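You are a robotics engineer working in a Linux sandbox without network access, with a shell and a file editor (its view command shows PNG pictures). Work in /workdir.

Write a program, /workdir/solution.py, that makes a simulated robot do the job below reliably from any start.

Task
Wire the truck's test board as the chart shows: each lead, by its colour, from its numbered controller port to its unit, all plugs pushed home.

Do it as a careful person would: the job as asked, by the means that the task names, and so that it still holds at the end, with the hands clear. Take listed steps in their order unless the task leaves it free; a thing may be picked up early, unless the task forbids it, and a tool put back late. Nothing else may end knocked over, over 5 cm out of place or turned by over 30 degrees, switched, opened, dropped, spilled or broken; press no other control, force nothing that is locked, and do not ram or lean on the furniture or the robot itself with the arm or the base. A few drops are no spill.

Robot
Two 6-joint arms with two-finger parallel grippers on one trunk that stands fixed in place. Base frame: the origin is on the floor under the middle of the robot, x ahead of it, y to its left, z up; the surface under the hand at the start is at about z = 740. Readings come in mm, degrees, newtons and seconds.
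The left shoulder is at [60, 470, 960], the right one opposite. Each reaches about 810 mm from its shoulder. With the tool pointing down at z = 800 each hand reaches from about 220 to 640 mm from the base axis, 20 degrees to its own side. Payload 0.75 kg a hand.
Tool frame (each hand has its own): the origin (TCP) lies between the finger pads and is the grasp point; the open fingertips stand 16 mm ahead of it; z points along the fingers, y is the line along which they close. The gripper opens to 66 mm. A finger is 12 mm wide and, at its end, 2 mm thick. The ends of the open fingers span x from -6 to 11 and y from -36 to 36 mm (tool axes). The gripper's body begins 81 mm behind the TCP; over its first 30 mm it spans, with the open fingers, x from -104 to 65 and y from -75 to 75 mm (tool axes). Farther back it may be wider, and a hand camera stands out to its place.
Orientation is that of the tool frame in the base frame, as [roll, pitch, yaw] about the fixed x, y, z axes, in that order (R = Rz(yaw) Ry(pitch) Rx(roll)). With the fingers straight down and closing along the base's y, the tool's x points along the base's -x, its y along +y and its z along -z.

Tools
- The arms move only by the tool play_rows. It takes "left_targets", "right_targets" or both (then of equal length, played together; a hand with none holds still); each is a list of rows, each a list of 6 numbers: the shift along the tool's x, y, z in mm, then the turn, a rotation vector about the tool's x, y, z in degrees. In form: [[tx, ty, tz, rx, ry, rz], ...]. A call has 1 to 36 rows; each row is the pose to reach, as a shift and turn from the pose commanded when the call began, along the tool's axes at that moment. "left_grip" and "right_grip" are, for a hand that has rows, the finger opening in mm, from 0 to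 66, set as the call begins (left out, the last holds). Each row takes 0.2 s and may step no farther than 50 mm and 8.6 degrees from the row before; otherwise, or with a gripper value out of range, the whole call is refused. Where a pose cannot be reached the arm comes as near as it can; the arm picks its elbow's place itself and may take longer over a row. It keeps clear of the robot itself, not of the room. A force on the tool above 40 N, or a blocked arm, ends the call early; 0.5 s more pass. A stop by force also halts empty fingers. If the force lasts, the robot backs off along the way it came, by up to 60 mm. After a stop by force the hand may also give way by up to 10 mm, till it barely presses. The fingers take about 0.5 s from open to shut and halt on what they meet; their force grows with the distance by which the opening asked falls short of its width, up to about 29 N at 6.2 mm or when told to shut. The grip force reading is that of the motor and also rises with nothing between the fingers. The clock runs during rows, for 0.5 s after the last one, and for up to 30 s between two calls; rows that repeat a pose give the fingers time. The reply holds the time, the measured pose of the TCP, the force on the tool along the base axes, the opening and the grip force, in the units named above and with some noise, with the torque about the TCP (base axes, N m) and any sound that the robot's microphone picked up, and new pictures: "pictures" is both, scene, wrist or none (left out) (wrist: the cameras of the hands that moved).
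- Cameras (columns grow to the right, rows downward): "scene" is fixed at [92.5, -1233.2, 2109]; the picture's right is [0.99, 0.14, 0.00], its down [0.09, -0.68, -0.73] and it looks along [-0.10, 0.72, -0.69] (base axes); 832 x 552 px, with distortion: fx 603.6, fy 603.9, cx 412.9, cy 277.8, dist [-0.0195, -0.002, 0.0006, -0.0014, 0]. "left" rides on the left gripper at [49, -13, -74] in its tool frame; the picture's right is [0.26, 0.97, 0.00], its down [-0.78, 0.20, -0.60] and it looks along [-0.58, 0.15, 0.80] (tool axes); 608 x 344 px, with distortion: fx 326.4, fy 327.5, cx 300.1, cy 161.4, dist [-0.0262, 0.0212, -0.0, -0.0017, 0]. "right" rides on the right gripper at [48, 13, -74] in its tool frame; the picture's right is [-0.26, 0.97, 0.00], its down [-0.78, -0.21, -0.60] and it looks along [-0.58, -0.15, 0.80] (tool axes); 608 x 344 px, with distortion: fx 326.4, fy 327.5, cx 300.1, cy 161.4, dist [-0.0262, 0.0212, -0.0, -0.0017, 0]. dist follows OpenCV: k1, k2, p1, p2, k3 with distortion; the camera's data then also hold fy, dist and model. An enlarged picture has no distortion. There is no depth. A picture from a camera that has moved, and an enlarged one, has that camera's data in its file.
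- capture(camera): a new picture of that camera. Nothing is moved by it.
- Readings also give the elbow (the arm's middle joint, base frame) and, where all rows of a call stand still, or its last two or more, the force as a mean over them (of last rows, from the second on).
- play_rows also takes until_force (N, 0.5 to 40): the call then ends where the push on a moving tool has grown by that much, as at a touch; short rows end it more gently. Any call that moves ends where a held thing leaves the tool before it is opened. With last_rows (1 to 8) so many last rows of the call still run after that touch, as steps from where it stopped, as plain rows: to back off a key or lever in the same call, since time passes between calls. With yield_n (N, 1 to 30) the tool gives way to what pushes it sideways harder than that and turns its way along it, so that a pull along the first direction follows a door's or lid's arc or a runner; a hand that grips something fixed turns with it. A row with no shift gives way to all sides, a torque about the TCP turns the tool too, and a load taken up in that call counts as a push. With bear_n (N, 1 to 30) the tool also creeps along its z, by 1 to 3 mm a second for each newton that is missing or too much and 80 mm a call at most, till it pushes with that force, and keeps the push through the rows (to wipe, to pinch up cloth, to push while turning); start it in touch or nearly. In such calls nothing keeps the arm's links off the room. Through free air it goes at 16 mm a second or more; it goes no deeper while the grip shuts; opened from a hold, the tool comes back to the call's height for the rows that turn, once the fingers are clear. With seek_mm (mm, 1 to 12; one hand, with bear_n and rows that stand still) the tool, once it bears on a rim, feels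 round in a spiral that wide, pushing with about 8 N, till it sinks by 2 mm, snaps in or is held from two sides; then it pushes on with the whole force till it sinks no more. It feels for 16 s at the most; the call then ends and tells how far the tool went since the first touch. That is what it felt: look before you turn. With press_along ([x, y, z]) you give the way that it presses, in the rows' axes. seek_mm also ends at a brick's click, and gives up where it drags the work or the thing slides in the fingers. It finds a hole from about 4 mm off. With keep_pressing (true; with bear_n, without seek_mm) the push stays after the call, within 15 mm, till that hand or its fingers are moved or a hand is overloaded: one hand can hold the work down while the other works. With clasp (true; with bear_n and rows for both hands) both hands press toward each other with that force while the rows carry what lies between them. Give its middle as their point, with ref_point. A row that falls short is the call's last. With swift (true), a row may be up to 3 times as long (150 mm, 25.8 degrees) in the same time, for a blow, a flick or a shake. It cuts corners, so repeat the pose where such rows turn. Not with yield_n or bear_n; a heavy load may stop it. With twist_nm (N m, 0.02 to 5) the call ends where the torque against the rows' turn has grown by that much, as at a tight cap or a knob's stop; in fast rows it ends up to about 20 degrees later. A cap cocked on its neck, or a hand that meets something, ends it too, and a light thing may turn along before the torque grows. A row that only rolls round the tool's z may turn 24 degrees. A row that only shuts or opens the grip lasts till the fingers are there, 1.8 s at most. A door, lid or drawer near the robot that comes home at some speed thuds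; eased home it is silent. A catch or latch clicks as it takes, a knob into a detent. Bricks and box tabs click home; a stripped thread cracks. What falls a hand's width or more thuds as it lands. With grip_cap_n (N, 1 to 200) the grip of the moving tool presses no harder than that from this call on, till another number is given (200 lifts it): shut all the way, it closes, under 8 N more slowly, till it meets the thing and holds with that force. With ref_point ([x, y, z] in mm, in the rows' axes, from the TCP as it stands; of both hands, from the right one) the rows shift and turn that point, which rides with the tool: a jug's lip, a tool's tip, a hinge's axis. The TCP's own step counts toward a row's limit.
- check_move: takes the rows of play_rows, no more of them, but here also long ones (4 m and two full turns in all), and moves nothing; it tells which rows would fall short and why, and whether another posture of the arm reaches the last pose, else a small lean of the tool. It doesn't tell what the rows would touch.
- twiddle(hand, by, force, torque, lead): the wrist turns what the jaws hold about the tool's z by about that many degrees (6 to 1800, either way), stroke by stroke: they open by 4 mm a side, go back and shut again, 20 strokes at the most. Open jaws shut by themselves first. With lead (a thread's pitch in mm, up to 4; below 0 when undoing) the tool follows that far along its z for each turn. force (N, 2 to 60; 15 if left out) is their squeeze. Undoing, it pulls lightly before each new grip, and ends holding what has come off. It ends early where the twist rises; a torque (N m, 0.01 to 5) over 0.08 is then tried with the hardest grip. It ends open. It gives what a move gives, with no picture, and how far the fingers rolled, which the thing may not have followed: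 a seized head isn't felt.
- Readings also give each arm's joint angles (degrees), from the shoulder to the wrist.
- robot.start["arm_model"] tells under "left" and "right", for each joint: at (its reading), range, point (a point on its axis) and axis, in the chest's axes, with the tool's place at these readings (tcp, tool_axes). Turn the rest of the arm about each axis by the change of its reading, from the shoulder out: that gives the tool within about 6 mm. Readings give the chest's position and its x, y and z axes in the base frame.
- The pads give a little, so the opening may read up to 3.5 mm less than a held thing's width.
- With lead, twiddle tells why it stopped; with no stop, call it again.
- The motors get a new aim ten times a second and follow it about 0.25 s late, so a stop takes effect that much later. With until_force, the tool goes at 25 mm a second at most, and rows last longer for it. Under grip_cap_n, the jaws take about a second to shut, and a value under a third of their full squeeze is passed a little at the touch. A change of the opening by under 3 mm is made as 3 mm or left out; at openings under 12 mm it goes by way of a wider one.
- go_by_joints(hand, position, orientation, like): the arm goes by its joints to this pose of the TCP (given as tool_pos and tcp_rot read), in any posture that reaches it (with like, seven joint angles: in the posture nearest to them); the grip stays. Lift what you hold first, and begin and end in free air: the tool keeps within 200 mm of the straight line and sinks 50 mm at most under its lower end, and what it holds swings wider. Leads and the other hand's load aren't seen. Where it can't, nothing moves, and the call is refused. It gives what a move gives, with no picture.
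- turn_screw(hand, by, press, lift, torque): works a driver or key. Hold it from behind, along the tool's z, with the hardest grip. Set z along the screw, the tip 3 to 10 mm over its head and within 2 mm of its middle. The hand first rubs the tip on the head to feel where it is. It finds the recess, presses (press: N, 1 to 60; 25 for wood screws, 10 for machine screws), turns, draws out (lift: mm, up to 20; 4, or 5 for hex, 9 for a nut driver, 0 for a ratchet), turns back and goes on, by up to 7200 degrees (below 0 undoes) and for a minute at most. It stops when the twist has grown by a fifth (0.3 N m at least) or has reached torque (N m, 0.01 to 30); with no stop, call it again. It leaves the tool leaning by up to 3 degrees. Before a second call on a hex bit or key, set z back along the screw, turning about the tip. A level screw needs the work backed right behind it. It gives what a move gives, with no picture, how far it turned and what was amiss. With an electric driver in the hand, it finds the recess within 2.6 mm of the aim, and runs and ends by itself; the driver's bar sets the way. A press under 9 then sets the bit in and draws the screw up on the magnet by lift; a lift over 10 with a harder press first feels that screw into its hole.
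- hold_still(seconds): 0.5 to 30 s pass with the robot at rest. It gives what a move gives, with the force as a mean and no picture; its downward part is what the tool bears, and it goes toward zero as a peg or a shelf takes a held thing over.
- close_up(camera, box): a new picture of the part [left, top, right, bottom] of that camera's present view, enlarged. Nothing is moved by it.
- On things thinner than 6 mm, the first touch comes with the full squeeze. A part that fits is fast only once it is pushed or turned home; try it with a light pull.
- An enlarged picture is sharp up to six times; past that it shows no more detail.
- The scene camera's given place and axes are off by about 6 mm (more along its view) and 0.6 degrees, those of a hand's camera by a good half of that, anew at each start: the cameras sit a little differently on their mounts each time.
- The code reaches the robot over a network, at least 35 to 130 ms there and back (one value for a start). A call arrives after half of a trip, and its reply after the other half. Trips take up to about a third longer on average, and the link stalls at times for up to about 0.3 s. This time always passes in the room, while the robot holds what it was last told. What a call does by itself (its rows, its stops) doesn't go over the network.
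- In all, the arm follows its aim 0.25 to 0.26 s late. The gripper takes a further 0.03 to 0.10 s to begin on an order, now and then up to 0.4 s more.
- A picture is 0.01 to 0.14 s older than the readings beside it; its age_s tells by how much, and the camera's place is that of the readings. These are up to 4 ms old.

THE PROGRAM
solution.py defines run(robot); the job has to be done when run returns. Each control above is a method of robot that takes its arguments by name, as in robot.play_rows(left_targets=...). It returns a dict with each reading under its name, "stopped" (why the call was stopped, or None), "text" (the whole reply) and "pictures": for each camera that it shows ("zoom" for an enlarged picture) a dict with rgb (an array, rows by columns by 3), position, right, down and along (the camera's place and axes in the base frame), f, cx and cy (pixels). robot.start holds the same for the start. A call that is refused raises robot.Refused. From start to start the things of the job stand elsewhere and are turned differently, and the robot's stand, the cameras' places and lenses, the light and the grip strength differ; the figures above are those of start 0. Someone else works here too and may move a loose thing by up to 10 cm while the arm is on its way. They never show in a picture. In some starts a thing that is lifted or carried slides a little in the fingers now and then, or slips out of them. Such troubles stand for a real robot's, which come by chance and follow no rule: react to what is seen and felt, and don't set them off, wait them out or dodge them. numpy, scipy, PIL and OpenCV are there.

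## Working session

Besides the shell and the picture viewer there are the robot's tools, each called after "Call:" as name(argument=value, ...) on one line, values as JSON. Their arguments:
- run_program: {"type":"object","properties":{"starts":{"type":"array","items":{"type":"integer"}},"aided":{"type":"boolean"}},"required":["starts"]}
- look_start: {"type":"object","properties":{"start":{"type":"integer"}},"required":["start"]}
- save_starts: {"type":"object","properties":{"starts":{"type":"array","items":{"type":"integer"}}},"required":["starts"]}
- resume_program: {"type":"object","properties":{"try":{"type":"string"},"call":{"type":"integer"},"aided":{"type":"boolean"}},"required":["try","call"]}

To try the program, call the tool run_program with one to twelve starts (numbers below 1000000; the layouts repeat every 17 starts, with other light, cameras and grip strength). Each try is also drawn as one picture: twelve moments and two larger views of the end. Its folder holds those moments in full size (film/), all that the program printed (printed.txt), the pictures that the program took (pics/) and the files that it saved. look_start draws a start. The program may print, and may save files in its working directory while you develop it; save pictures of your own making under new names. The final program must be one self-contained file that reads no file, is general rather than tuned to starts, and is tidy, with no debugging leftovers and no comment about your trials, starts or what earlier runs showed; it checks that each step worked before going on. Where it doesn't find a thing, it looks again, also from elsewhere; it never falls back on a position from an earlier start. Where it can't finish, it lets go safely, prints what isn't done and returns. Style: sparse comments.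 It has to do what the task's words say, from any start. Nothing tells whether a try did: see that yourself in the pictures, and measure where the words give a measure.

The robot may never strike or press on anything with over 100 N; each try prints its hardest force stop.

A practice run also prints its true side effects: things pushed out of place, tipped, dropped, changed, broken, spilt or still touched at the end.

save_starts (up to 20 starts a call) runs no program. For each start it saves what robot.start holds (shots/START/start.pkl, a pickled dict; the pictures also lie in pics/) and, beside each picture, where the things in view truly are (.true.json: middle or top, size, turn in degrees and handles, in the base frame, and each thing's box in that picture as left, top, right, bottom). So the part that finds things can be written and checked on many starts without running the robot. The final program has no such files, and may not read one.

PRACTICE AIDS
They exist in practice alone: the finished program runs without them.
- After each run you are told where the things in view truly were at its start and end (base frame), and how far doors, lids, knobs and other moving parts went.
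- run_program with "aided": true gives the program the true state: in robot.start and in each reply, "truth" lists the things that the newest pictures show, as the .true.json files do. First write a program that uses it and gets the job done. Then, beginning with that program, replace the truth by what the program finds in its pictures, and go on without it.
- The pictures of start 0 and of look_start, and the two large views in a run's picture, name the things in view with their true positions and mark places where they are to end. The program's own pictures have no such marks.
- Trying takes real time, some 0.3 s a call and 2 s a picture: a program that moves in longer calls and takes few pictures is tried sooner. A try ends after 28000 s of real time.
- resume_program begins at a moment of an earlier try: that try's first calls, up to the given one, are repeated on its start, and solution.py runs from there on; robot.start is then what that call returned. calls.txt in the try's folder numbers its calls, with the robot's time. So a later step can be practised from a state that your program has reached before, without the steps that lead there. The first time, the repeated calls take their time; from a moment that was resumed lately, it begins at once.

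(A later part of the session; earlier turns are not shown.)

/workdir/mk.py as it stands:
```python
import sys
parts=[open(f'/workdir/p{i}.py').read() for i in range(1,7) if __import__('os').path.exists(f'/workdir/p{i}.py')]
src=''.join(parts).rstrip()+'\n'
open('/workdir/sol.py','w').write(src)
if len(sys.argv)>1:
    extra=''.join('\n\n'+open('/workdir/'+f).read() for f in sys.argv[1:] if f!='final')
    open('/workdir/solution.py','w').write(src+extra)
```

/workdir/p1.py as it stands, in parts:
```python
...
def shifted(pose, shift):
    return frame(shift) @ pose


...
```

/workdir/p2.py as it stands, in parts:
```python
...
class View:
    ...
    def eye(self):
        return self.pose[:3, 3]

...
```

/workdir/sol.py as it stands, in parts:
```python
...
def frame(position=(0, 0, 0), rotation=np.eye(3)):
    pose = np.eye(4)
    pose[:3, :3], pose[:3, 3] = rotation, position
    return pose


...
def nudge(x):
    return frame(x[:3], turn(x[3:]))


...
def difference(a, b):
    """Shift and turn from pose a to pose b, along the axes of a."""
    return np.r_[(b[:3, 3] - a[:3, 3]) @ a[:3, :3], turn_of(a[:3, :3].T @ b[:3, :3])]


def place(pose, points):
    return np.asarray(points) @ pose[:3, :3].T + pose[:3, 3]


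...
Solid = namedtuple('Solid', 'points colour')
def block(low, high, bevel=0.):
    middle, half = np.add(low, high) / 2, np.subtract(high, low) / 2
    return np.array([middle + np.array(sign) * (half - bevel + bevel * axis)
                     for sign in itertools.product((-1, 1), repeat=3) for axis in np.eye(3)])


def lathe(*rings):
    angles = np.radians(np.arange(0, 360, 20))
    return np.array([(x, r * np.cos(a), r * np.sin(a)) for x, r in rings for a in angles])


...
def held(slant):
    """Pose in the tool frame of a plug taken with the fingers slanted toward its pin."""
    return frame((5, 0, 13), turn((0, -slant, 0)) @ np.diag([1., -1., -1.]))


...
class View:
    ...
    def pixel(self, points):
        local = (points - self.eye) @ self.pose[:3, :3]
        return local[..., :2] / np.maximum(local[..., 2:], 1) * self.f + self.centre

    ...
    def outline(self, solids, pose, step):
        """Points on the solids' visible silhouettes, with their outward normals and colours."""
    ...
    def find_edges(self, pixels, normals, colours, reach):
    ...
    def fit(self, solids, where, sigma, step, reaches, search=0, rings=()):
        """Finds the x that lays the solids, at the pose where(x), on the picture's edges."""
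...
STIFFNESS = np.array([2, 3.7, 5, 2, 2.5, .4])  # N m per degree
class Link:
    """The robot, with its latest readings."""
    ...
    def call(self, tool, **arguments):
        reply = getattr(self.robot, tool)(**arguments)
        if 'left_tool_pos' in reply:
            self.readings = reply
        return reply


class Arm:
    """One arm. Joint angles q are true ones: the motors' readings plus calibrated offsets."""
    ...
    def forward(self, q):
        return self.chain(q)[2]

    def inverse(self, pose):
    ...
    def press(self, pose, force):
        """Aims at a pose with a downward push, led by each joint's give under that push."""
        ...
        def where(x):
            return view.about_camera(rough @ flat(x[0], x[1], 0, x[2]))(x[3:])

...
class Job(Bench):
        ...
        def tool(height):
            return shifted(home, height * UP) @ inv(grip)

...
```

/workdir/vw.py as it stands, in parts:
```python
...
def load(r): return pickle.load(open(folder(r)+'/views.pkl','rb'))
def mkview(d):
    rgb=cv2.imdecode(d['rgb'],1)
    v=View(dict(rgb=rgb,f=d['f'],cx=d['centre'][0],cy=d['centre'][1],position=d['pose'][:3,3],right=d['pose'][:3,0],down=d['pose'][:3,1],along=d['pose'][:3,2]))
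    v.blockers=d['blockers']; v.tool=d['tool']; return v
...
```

View /workdir/v/a.png

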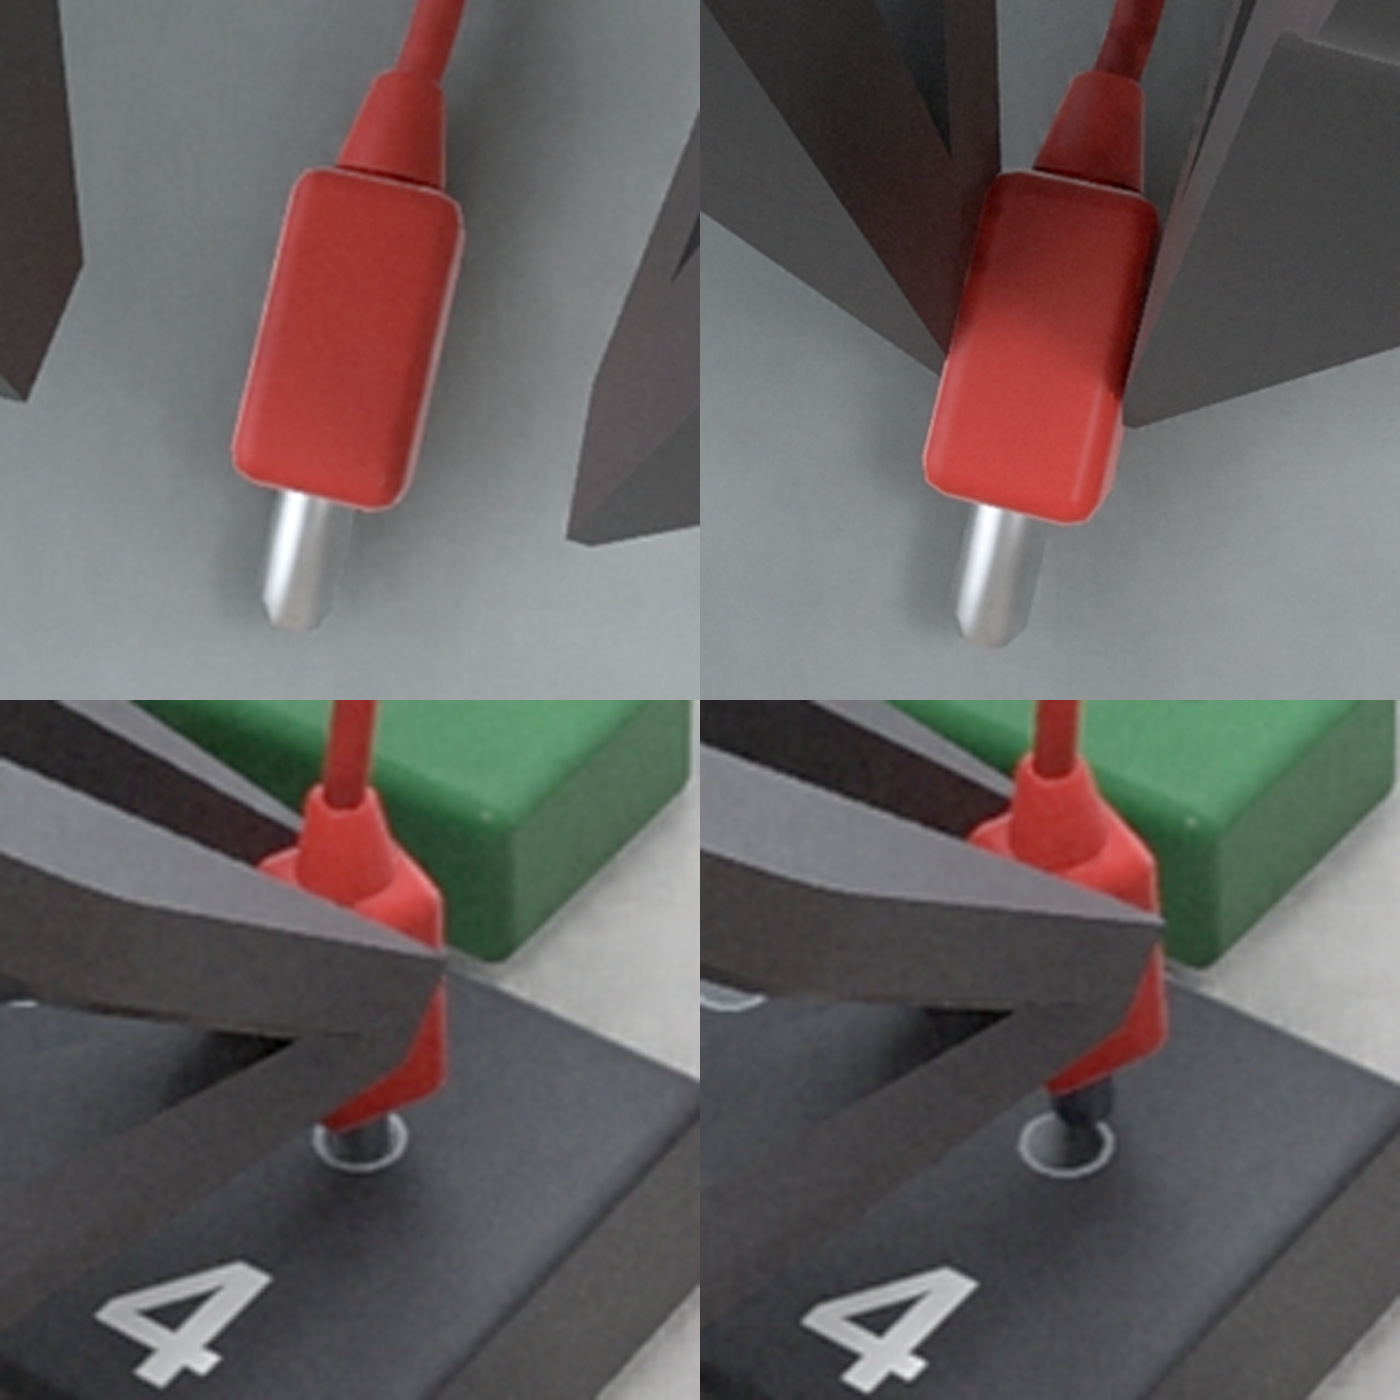

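```bash
cd /workdir; cat > t.py <<'E'
from vw import *
import sol
V=load('014')
def shape(p,col):
    L,bev,r0,r1,rp,rt=p
    return [Solid(block((-L/2,-6,-6),(L/2,6,6),bev),col),Solid(lathe((-L/2,r0),(-(30-L/2),r1)),col),Solid(lathe((L/2,rp),(L/2+8,rp),(L/2+10,rt)),None)]
for k in (18,19,20):
    v=mkview(V[k]); 
    pose=[x for x in V[k]['draw']][-1][1]
    if k==20: v.blockers=[v.blockers[1]]; pose=v.tool@held(28)@frame((-1,0,0))
    for L in (21,21.5,22,22.5,23):
      for bev in (1.,1.5):
        S=shape((L,bev,4.2,2.8,3,1.7),'red')
        f=v.fit(S,lambda x:pose@nudge(x),(3,3,4,1,3,5),.7,(12,6,4,3,3),search=18)
        P,N,C=v.outline(S,f.pose,.7); px=v.pixel(place(f.pose,P)); e,ok=v.find_edges(px,N,C,3)
        r=((e-px)*N).sum(1)
        body=np.abs(P[:,0])<=L/2+.01; boot=P[:,0]<-L/2-.01; pin=P[:,0]>L/2+.01
        print(k,L,bev,f.pose[:3,3],difference(pose,f.pose)[3:],'sup %.2f'%f.support,'body %.2f'%np.mean(np.minimum(np.abs(r[body&ok]),2)),'boot %.2f'%np.median(r[boot&ok]),'pin %.2f'%np.median(r[pin&ok]), (inv(v.tool)@f.pose)[:3,3] if k==20 else '')
E
python t.py
```

```text
18 21 1.0 [440.13 218.33 742.78] [-0.76 -2.41  0.64] sup 0.77 body 0.42 boot -0.55 pin -3.00 
18 21 1.5 [439.82 218.29 744.44] [ 1.5  -1.93  0.96] sup 0.74 body 0.93 boot -1.00 pin -2.50 
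18 21.5 1.0 [440.21 217.77 741.35] [-0.33  3.76  0.37] sup 0.78 body 0.35 boot -0.99 pin -2.94 
18 21.5 1.5 [440.06 217.85 743.52] [-0.79  2.61  0.59] sup 0.80 body 0.34 boot -1.11 pin -3.00 
18 22 1.0 [440.3  217.79 740.06] [0.06 1.53 0.42] sup 0.84 body 0.40 boot -0.33 pin -2.90 
18 22 1.5 [440.19 218.02 741.94] [-0.29 -2.34  0.57] sup 0.81 body 0.28 boot -0.53 pin -3.15 
18 22.5 1.0 [440.43 217.78 738.38] [ 0.71 -0.37  0.38] sup 0.82 body 0.34 boot -0.39 pin -2.99 
18 22.5 1.5 [440.3  217.87 740.15] [ 0.33 -1.22  0.49] sup 0.80 body 0.29 boot -0.39 pin -3.00 
18 23 1.0 [440.64 217.84 735.84] [ 1.57 -1.59  0.56] sup 0.83 body 0.36 boot 0.67 pin -2.76 
18 23 1.5 [440.47 217.84 737.97] [ 1.1  -2.43  0.43] sup 0.79 body 0.39 boot 0.22 pin -3.00 
19 21 1.0 [439.7  217.44 743.42] [ 2.5   2.16 -1.11] sup 0.78 body 1.29 boot -1.00 pin -2.50 
19 21 1.5 [439.75 217.91 743.58] [ 2.91 -2.34 -0.61] sup 0.81 body 1.44 boot -0.59 pin -2.50 
19 21.5 1.0 [439.87 217.42 741.49] [ 2.17  2.43 -0.92] sup 0.80 body 1.06 boot -0.60 pin -2.50 
19 21.5 1.5 [440.02 217.93 741.04] [ 2.01 -3.45  0.33] sup 0.88 body 1.10 boot -0.61 pin -2.00 
19 22 1.0 [440.11 217.41 739.84] [ 1.32  1.49 -0.45] sup 0.82 body 0.75 boot -1.00 pin -2.50 
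19 22 1.5 [440.05 217.73 740.5 ] [ 2.   -2.67  0.21] sup 0.84 body 0.94 boot -0.67 pin -2.00 
19 22.5 1.0 [440.42 217.6  737.75] [ 1.07 -3.15 -0.07] sup 0.84 body 0.52 boot -0.02 pin -2.50 
19 22.5 1.5 [440.11 217.58 739.72] [ 1.87 -2.61  0.25] sup 0.87 body 0.82 boot -0.58 pin -2.00 
19 23 1.0 [440.49 217.46 736.84] [ 1.47 -3.6  -0.05] sup 0.84 body 0.48 boot 0.07 pin -2.50 
19 23 1.5 [440.38 217.5  738.09] [ 1.04 -3.52  0.06] sup 0.82 body 0.38 boot -0.13 pin -2.50 
20 21 1.0 [436.12 219.99 744.72] [-2.44 -3.08  0.71] sup 0.71 body 0.90 boot -1.08 pin -1.14 [ 4.12 -0.02 15.45]
20 21 1.5 [436.21 220.53 744.23] [-1.17  0.78  0.28] sup 0.70 body 0.55 boot -0.83 pin -1.26 [ 4.37  0.03 16.14]
20 21.5 1.0 [436.17 220.01 744.2 ] [-1.91 -0.76  0.53] sup 0.81 body 0.81 boot -1.04 pin -1.71 [ 3.9   0.05 15.92]
20 21.5 1.5 [436.08 220.09 745.7 ] [-2.81 -1.14  0.4 ] sup 0.78 body 0.57 boot -1.49 pin -0.63 [ 4.68 -0.08 14.64]
20 22 1.0 [436.25 220.01 743.17] [-0.98  0.77  0.41] sup 0.83 body 0.65 boot -0.69 pin -1.55 [ 3.41  0.14 16.82]
20 22 1.5 [436.07 219.74 744.89] [-1.27  4.72  0.18] sup 0.78 body 0.74 boot -2.02 pin -1.59 [ 3.98 -0.04 15.18]
20 22.5 1.0 [436.34 219.77 742.09] [-0.5   5.32 -0.01] sup 0.80 body 0.74 boot -0.62 pin -0.30 [ 2.68  0.27 17.65]
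20 22.5 1.5 [436.24 219.86 743.26] [0.22 2.98 0.42] sup 0.85 body 0.81 boot -0.49 pin -1.36 [ 3.32  0.14 16.66]
20 23 1.0 [436.42 219.86 741.19] [0.36 1.01 0.44] sup 0.80 body 0.79 boot -0.06 pin -1.31 [ 2.34  0.35 18.49]
20 23 1.5 [436.35 219.86 742.11] [0.33 1.07 0.44] sup 0.83 body 0.88 boot -0.44 pin -1.97 [ 2.78  0.27 17.68]
```

```bash
cd /workdir; sed -n 60,70p runs/014_start0/calls.txt | cut -c1-150; cat > e2.py <<'E'
def run(robot):
    link=Link(robot); arm=Arm(link,'left')
    R=arm.pose[:3,:3]; z0=arm.pose[2,3]
    for i in range(12):
        d=(R.T@np.array([0,0,-1.5])).tolist()+[0,0,0]
        r=link.call('play_rows',left_targets=[d]*4)
        t=robot.capture(camera='right')['truth']
        p=[x for x in t if x['name']=='red plug'][0]
        print(i,round(arm.pose[2,3]-z0,1),r.get('left_mean force'),p['centre'],p['foot_top_z'],p['tilt'],'snap' in r['text'])
        if 'snap' in r['text']: break
E
python mk.py e2.py
```

```text
60 147.6 s play_rows
61 150.0 s play_rows
62 153.5 s play_rows
63 153.6 s close_up
64 155.7 s play_rows
65 157.1 s play_rows
66 158.7 s play_rows
67 158.8 s close_up
68 160.5 s play_rows
69 161.9 s play_rows
70 163.3 s play_rows
```

Call:
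resume_program(try="014_start0", call=66, aided=true)

```text
start 0: the program ran to its end; ended at 177 s after 24 calls; force stops 0; side effects: tw red lead a is still touched; picture: runs/015_start0/film.png
truly, at the start (base frame, mm): orange lead middle [363.0, 22.0, 743.0]; orange plug middle [376.0, 194.0, 746.0], turned -84.0 degrees; orange plug middle [351.0, -150.0, 746.0], turned -107.0 degrees; yellow lead middle [277.0, 9.0, 743.0]; yellow plug middle [273.0, 182.0, 746.0], turned -79.0 degrees; yellow plug middle [279.0, -163.0, 746.0], turned -108.0 degrees; red lead middle [428.0, 51.0, 743.0]; red plug middle [444.0, 224.0, 746.0], turned -70.0 degrees; red plug middle [411.0, -120.0, 746.0], turned -125.0 degrees; blue lead middle [378.0, -67.0, 743.0]; blue plug middle [408.0, 103.0, 746.0], turned -67.0 degrees; blue plug middle [338.0, -234.0, 746.0], turned -127.0 degrees; test board middle [572.0, -1.0, 768.0], turned -95.0 degrees; printed battery cover middle [430.0, 360.0, 749.0], turned -85.0 degrees
truly, at the end (base frame, mm): orange lead middle [363.0, 22.0, 743.0]; orange plug middle [376.0, 194.0, 746.0], turned -84.0 degrees; orange plug middle [351.0, -150.0, 746.0], turned -107.0 degrees; yellow lead middle [277.0, 9.0, 743.0]; yellow plug middle [273.0, 182.0, 746.0], turned -79.0 degrees; yellow plug middle [279.0, -163.0, 746.0], turned -108.0 degrees; red lead middle [517.0, -143.0, 793.0]; red plug middle [552.0, -55.0, 791.0], turned -30.0 degrees; red plug middle [384.0, -181.0, 746.0], turned -155.0 degrees; blue lead middle [378.0, -67.0, 743.0]; blue plug middle [408.0, 103.0, 746.0], turned -67.0 degrees; blue plug middle [338.0, -234.0, 746.0], turned -127.0 degrees; test board middle [573.0,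 -1.0, 768.0], turned -95.0 degrees; wiring chart middle [832.0, 9.0, 873.0], turned -84.0 degrees; printed battery cover middle [430.0, 360.0, 749.0], turned -85.0 degrees; leaf spring middle [630.0, -474.0, 767.0], turned -90.0 degrees
truly, parts that move: spares box right front ear turns from 90 (shut) to 0 (open) degrees: -0 at the start, -0 to -0 on the way, -0 at the end; spares box right side turns from 90 (shut) to 0 (open) degrees: -0 at the start, -0 to -0 on the way, -0 at the end; spares box right back ear turns from 90 (shut) to 0 (open) degrees: 0 at the start, 0 to 0 on the way, 0 at the end; spares box inner wall turns from 90 (shut) to 0 (open) degrees: -0 at the start, -0 to -0 on the way, -0 at the end; spares box wall top turns from 90 (shut) to 0 (open) degrees: -0 at the start, -0 to -0 on the way, -0 at the end; spares box front wall turns from 90 (shut) to 0 (open) degrees: -0 at the start, -0 to -0 on the way, -0 at the end
0 -1.2 [-4.83, 7.02, 11.01] [550.0, -53.0, 792.0] [772.0, 812.0] 1 False
1 -1.6 [-6.33, 7.57, 11.87] [550.0, -53.0, 792.0] [772.0, 812.0] 1 False
2 -1.9 [-7.37, 8.36, 13.37] [550.0, -53.0, 792.0] [772.0, 812.0] 1 False
3 -2.1 [-7.71, 9.47, 14.02] [550.0, -54.0, 792.0] [772.0, 812.0] 1 False
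4 -2.3 [-8.26, 10.83, 15.63] [550.0, -54.0, 791.0] [771.0, 811.0] 2 False
5 -2.5 [-7.42, 9.62, 14.6] [550.0, -54.0, 791.0] [771.0, 811.0] 2 False
6 -2.6 [-8.61, 10.99, 16.5] [550.0, -54.0, 791.0] [771.0, 811.0] 3 False
7 -2.8 [-9.11, 11.47, 16.71] [550.0, -54.0, 791.0] [771.0, 811.0] 4 False
8 -3.1 [-9.93, 12.21, 18.25] [551.0, -54.0, 791.0] [771.0, 811.0] 5 False
9 -3.3 [-11.14, 13.67, 18.68] [551.0, -54.0, 791.0] [771.0, 811.0] 6 False
10 -3.8 [-11.94, 15.31, 20.11] [552.0, -55.0, 791.0] [771.0, 811.0] 8 False
11 -4.0 [-12.61, 15.6, 20.42] [552.0, -55.0, 791.0] [770.0, 811.0] 9 False
```

```bash
cd /workdir; ls runs | tail -4; cat runs/015_start0/printed.txt | tail -3; ls old; grep -l snap runs/*/printed.txt
```

```text
013_start5
013_start7
014_start0
015_start0
9 -3.3 [-11.14, 13.67, 18.68] [551.0, -54.0, 791.0] [771.0, 811.0] 6 False
10 -3.8 [-11.94, 15.31, 20.11] [552.0, -55.0, 791.0] [771.0, 811.0] 8 False
11 -4.0 [-12.61, 15.6, 20.42] [552.0, -55.0, 791.0] [770.0, 811.0] 9 False
ba.pkl
board_ba.py
mont.py
sights.pkl
runs/010_start0/printed.txt
```

```bash
cd /workdir; cut -c1-220 runs/010_start0/printed.txt | tail -40; cat > e2.py <<'E'
def run(robot):
    link=Link(robot); arm=Arm(link,'left')
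    # commanded pose: unknown after resume, so estimate it from the lag when moving down
    p0=arm.pose; z0=p0[2,3]
    goal=shifted(p0,(0,0,-4))
    q=arm.inverse(goal); height=arm.forward(q)[2,3]
    lever=np.array([arm.forward(q+d)[2,3]-height for d in np.eye(6)])/np.radians(1000)
    lag=np.where(lever<0,arm.lag[1],arm.lag[0]); lag=np.where(np.abs(lever)>.03,lag,0)
    arm.command=q-lag-lever*3/STIFFNESS
    print(lever)
    for f in range(5,34,2):
        r=arm.press(goal,f)
        t=robot.capture(camera='right')['truth']
        p=[x for x in t if x['name']=='red plug'][0]
        print(f,(arm.pose[:3,3]-p0[:3,3]).round(1),difference(p0,arm.pose)[3:].round(1),r.get('left_mean force'),p['centre'],p['foot_top_z'],p['tilt'],'snap' in r['text'])
        if 'snap' in r['text']: break
E
python mk.py e2.py
```

```text
settle [0.8]
hover [ 520.22 -128.61  810.29] None [([534.0, -127.0, 798.0], 2)] e [-0.15  0.39 -0.38  0.71 -0.26 -0.58] tau [ 0.35 -1.51 -1.1  -0.24  0.19  0.03] []
4 0 [ 520.22 -129.01  807.78] [-2.85, -2.99, 2.61] [([534.0, -128.0, 796.0], 2)] e [ 0.02  0.1   0.43  1.08 -0.18 -0.95] tau [-0.41 -0.84  0.58  0.21  0.5   0.01] []
8 2 [ 519.53 -128.79  802.84] [-4.52, -3.22, 5.53] [([534.0, -128.0, 791.0], 4)] e [ 0.11 -0.02  0.39  0.52  0.3  -0.14] tau [ 0.06 -2.24  0.29  0.1   0.61 -0.08] []
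10 5 [ 519.55 -128.92  801.16] [-3.28, -2.52, 8.43] [([534.0, -128.0, 790.0], 4)] e [-0.   -0.6   0.33 -0.13  0.32  0.1 ] tau [-0.31 -4.13 -1.28 -0.23  1.26 -0.05] []
11 8 [ 519.35 -128.6   799.57] [-5.09, -4.44, 14.57] [([533.0, -128.0, 788.0], 4)] e [ 0.08 -0.91  0.01 -0.19  0.67 -0.09] tau [ 0.25 -7.44 -2.41 -0.46  2.04 -0.04] []
12 11 [ 519.38 -128.54  795.79] [-1.29, -1.2, 13.44] [([533.0, -128.0, 785.0], 4)] e [ 0.   -1.   -0.32 -0.77  0.8   0.19] tau [ 0.13 -7.78 -3.8  -0.75  2.24 -0.04] ['heard: snap']
13 14 [ 519.39 -128.32  795.6 ] [-1.49, -1.5, 17.18] [([533.0, -128.0, 785.0], 4)] e [-0.03 -1.6  -0.5  -0.97  0.84 -0.1 ] tau [-0.17 -9.62 -4.68 -0.88  2.82 -0.05] []
14 17 [ 519.29 -128.23  795.49] [0.3, -1.47, 19.69] [([533.0, -128.0, 785.0], 4)] e [ 0.03 -2.17 -0.76 -0.72  1.03 -0.4 ] tau [ -0.64 -10.65  -5.6   -1.14   3.28  -0.09] []
14 20 [ 519.29 -128.23  795.39] [-0.31, -2.03, 23.17] [([533.0, -128.0, 785.0], 4)] e [ 0.02 -2.61 -1.01 -0.85  1.22 -0.32] tau [ -0.86 -13.01  -6.99  -1.4    3.88  -0.11] []
14 23 [ 519.18 -128.33  795.39] [1.81, 0.89, 25.56] [([533.0, -128.0, 785.0], 3)] e [ 0.03 -3.08 -1.23 -0.93  1.41 -0.36] tau [  0.44 -15.7   -9.59  -2.06   4.34  -0.05] []
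14 26 [ 518.98 -128.33  795.09] [1.34, 0.9, 27.74] [([533.0, -128.0, 784.0], 2)] e [ 0.07 -3.48 -1.49 -0.94  1.68 -0.19] tau [ -0.51 -15.72  -8.96  -1.74   4.55  -0.04] []
14 10 [ 519.07 -128.58  795.47] [-3.88, -2.23, 15.69] [([533.0, -128.0, 784.0], 2)] e [ 0.11 -1.13 -0.26  0.13  0.65 -0.81] tau [ 0.6  -8.29 -3.24 -0.7   2.46 -0.01] []
open [ 517.64 -127.85  790.48] [-0.74, 0.07, 9.88] [([533.0, -128.0, 784.0], 2)] e [ 0.14 -0.58 -0.23 -0.65  0.53 -0.09] tau [-0.16 -5.38 -3.28 -0.68  1.52 -0.08] []
```

Call:
resume_program(try="014_start0", call=66, aided=true)

```text
start 0: the program ran to its end; ended at 171 s after 14 calls; force stops 0; side effects: tw red lead a is still touched; picture: runs/016_start0/film.png
truly, at the start (base frame, mm): orange lead middle [363.0, 22.0, 743.0]; orange plug middle [376.0, 194.0, 746.0], turned -84.0 degrees; orange plug middle [351.0, -150.0, 746.0], turned -107.0 degrees; yellow lead middle [277.0, 9.0, 743.0]; yellow plug middle [273.0, 182.0, 746.0], turned -79.0 degrees; yellow plug middle [279.0, -163.0, 746.0], turned -108.0 degrees; red lead middle [428.0, 51.0, 743.0]; red plug middle [444.0, 224.0, 746.0], turned -70.0 degrees; red plug middle [411.0, -120.0, 746.0], turned -125.0 degrees; blue lead middle [378.0, -67.0, 743.0]; blue plug middle [408.0, 103.0, 746.0], turned -67.0 degrees; blue plug middle [338.0, -234.0, 746.0], turned -127.0 degrees; test board middle [572.0, -1.0, 768.0], turned -95.0 degrees; printed battery cover middle [430.0, 360.0, 749.0], turned -85.0 degrees
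truly, at the end (base frame, mm): orange lead middle [363.0, 22.0, 743.0]; orange plug middle [351.0, -150.0, 746.0], turned -107.0 degrees; yellow lead middle [277.0, 9.0, 743.0]; yellow plug middle [279.0, -163.0, 746.0], turned -108.0 degrees; red lead middle [512.0, -140.0, 794.0]; red plug middle [549.0, -53.0, 787.0], turned -30.0 degrees; red plug middle [384.0, -181.0, 746.0], turned -158.0 degrees; blue lead middle [378.0, -67.0, 743.0]; blue plug middle [338.0, -234.0, 746.0], turned -127.0 degrees; test board middle [572.0, -1.0, 768.0], turned -95.0 degrees; wiring chart middle [832.0, 9.0, 873.0], turned -84.0 degrees; printed battery cover middle [430.0, 360.0, 749.0], turned -85.0 degrees; leaf spring middle [630.0, -474.0, 767.0], turned -90.0 degrees
[ 0.         -0.70524719 -0.41424273 -0.05610574  0.08026647  0.        ]
5 [ 0.3  0.2 -1.9] [ 0.  -0.2 -0.5] [-3.37, 5.68, 12.25] [550.0, -53.0, 792.0] [772.0, 812.0] 1 False
7 [ 0.1  0.  -2. ] [-0.1  0.   0.3] [1.0, 0.23, 11.32] [550.0, -53.0, 791.0] [772.0, 811.0] 1 False
9 [ 0.2  0.3 -2.4] [-0.1 -0.1 -0.5] [5.24, -3.87, 12.53] [550.0, -53.0, 791.0] [771.0, 811.0] 1 False
11 [ 0.3  0.1 -2.7] [-0.3  0.1 -0.6] [1.12, -0.16, 14.3] [550.0, -53.0, 791.0] [771.0, 811.0] 1 False
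13 [ 0.3  0.3 -3.2] [-0.1 -0.2 -1. ] [1.97, -0.75, 16.57] [550.0, -53.0, 791.0] [771.0, 810.0] 1 False
15 [ 0.   0.1 -3.3] [-0.2 -0.1 -0.2] [5.23, -4.1, 17.41] [549.0, -53.0, 790.0] [770.0, 810.0] 0 False
17 [-0.6  0.4 -6.9] [-0.2  0.2  0.2] [5.58, -4.75, 16.82] [549.0, -53.0, 787.0] [767.0, 807.0] 2 True
```

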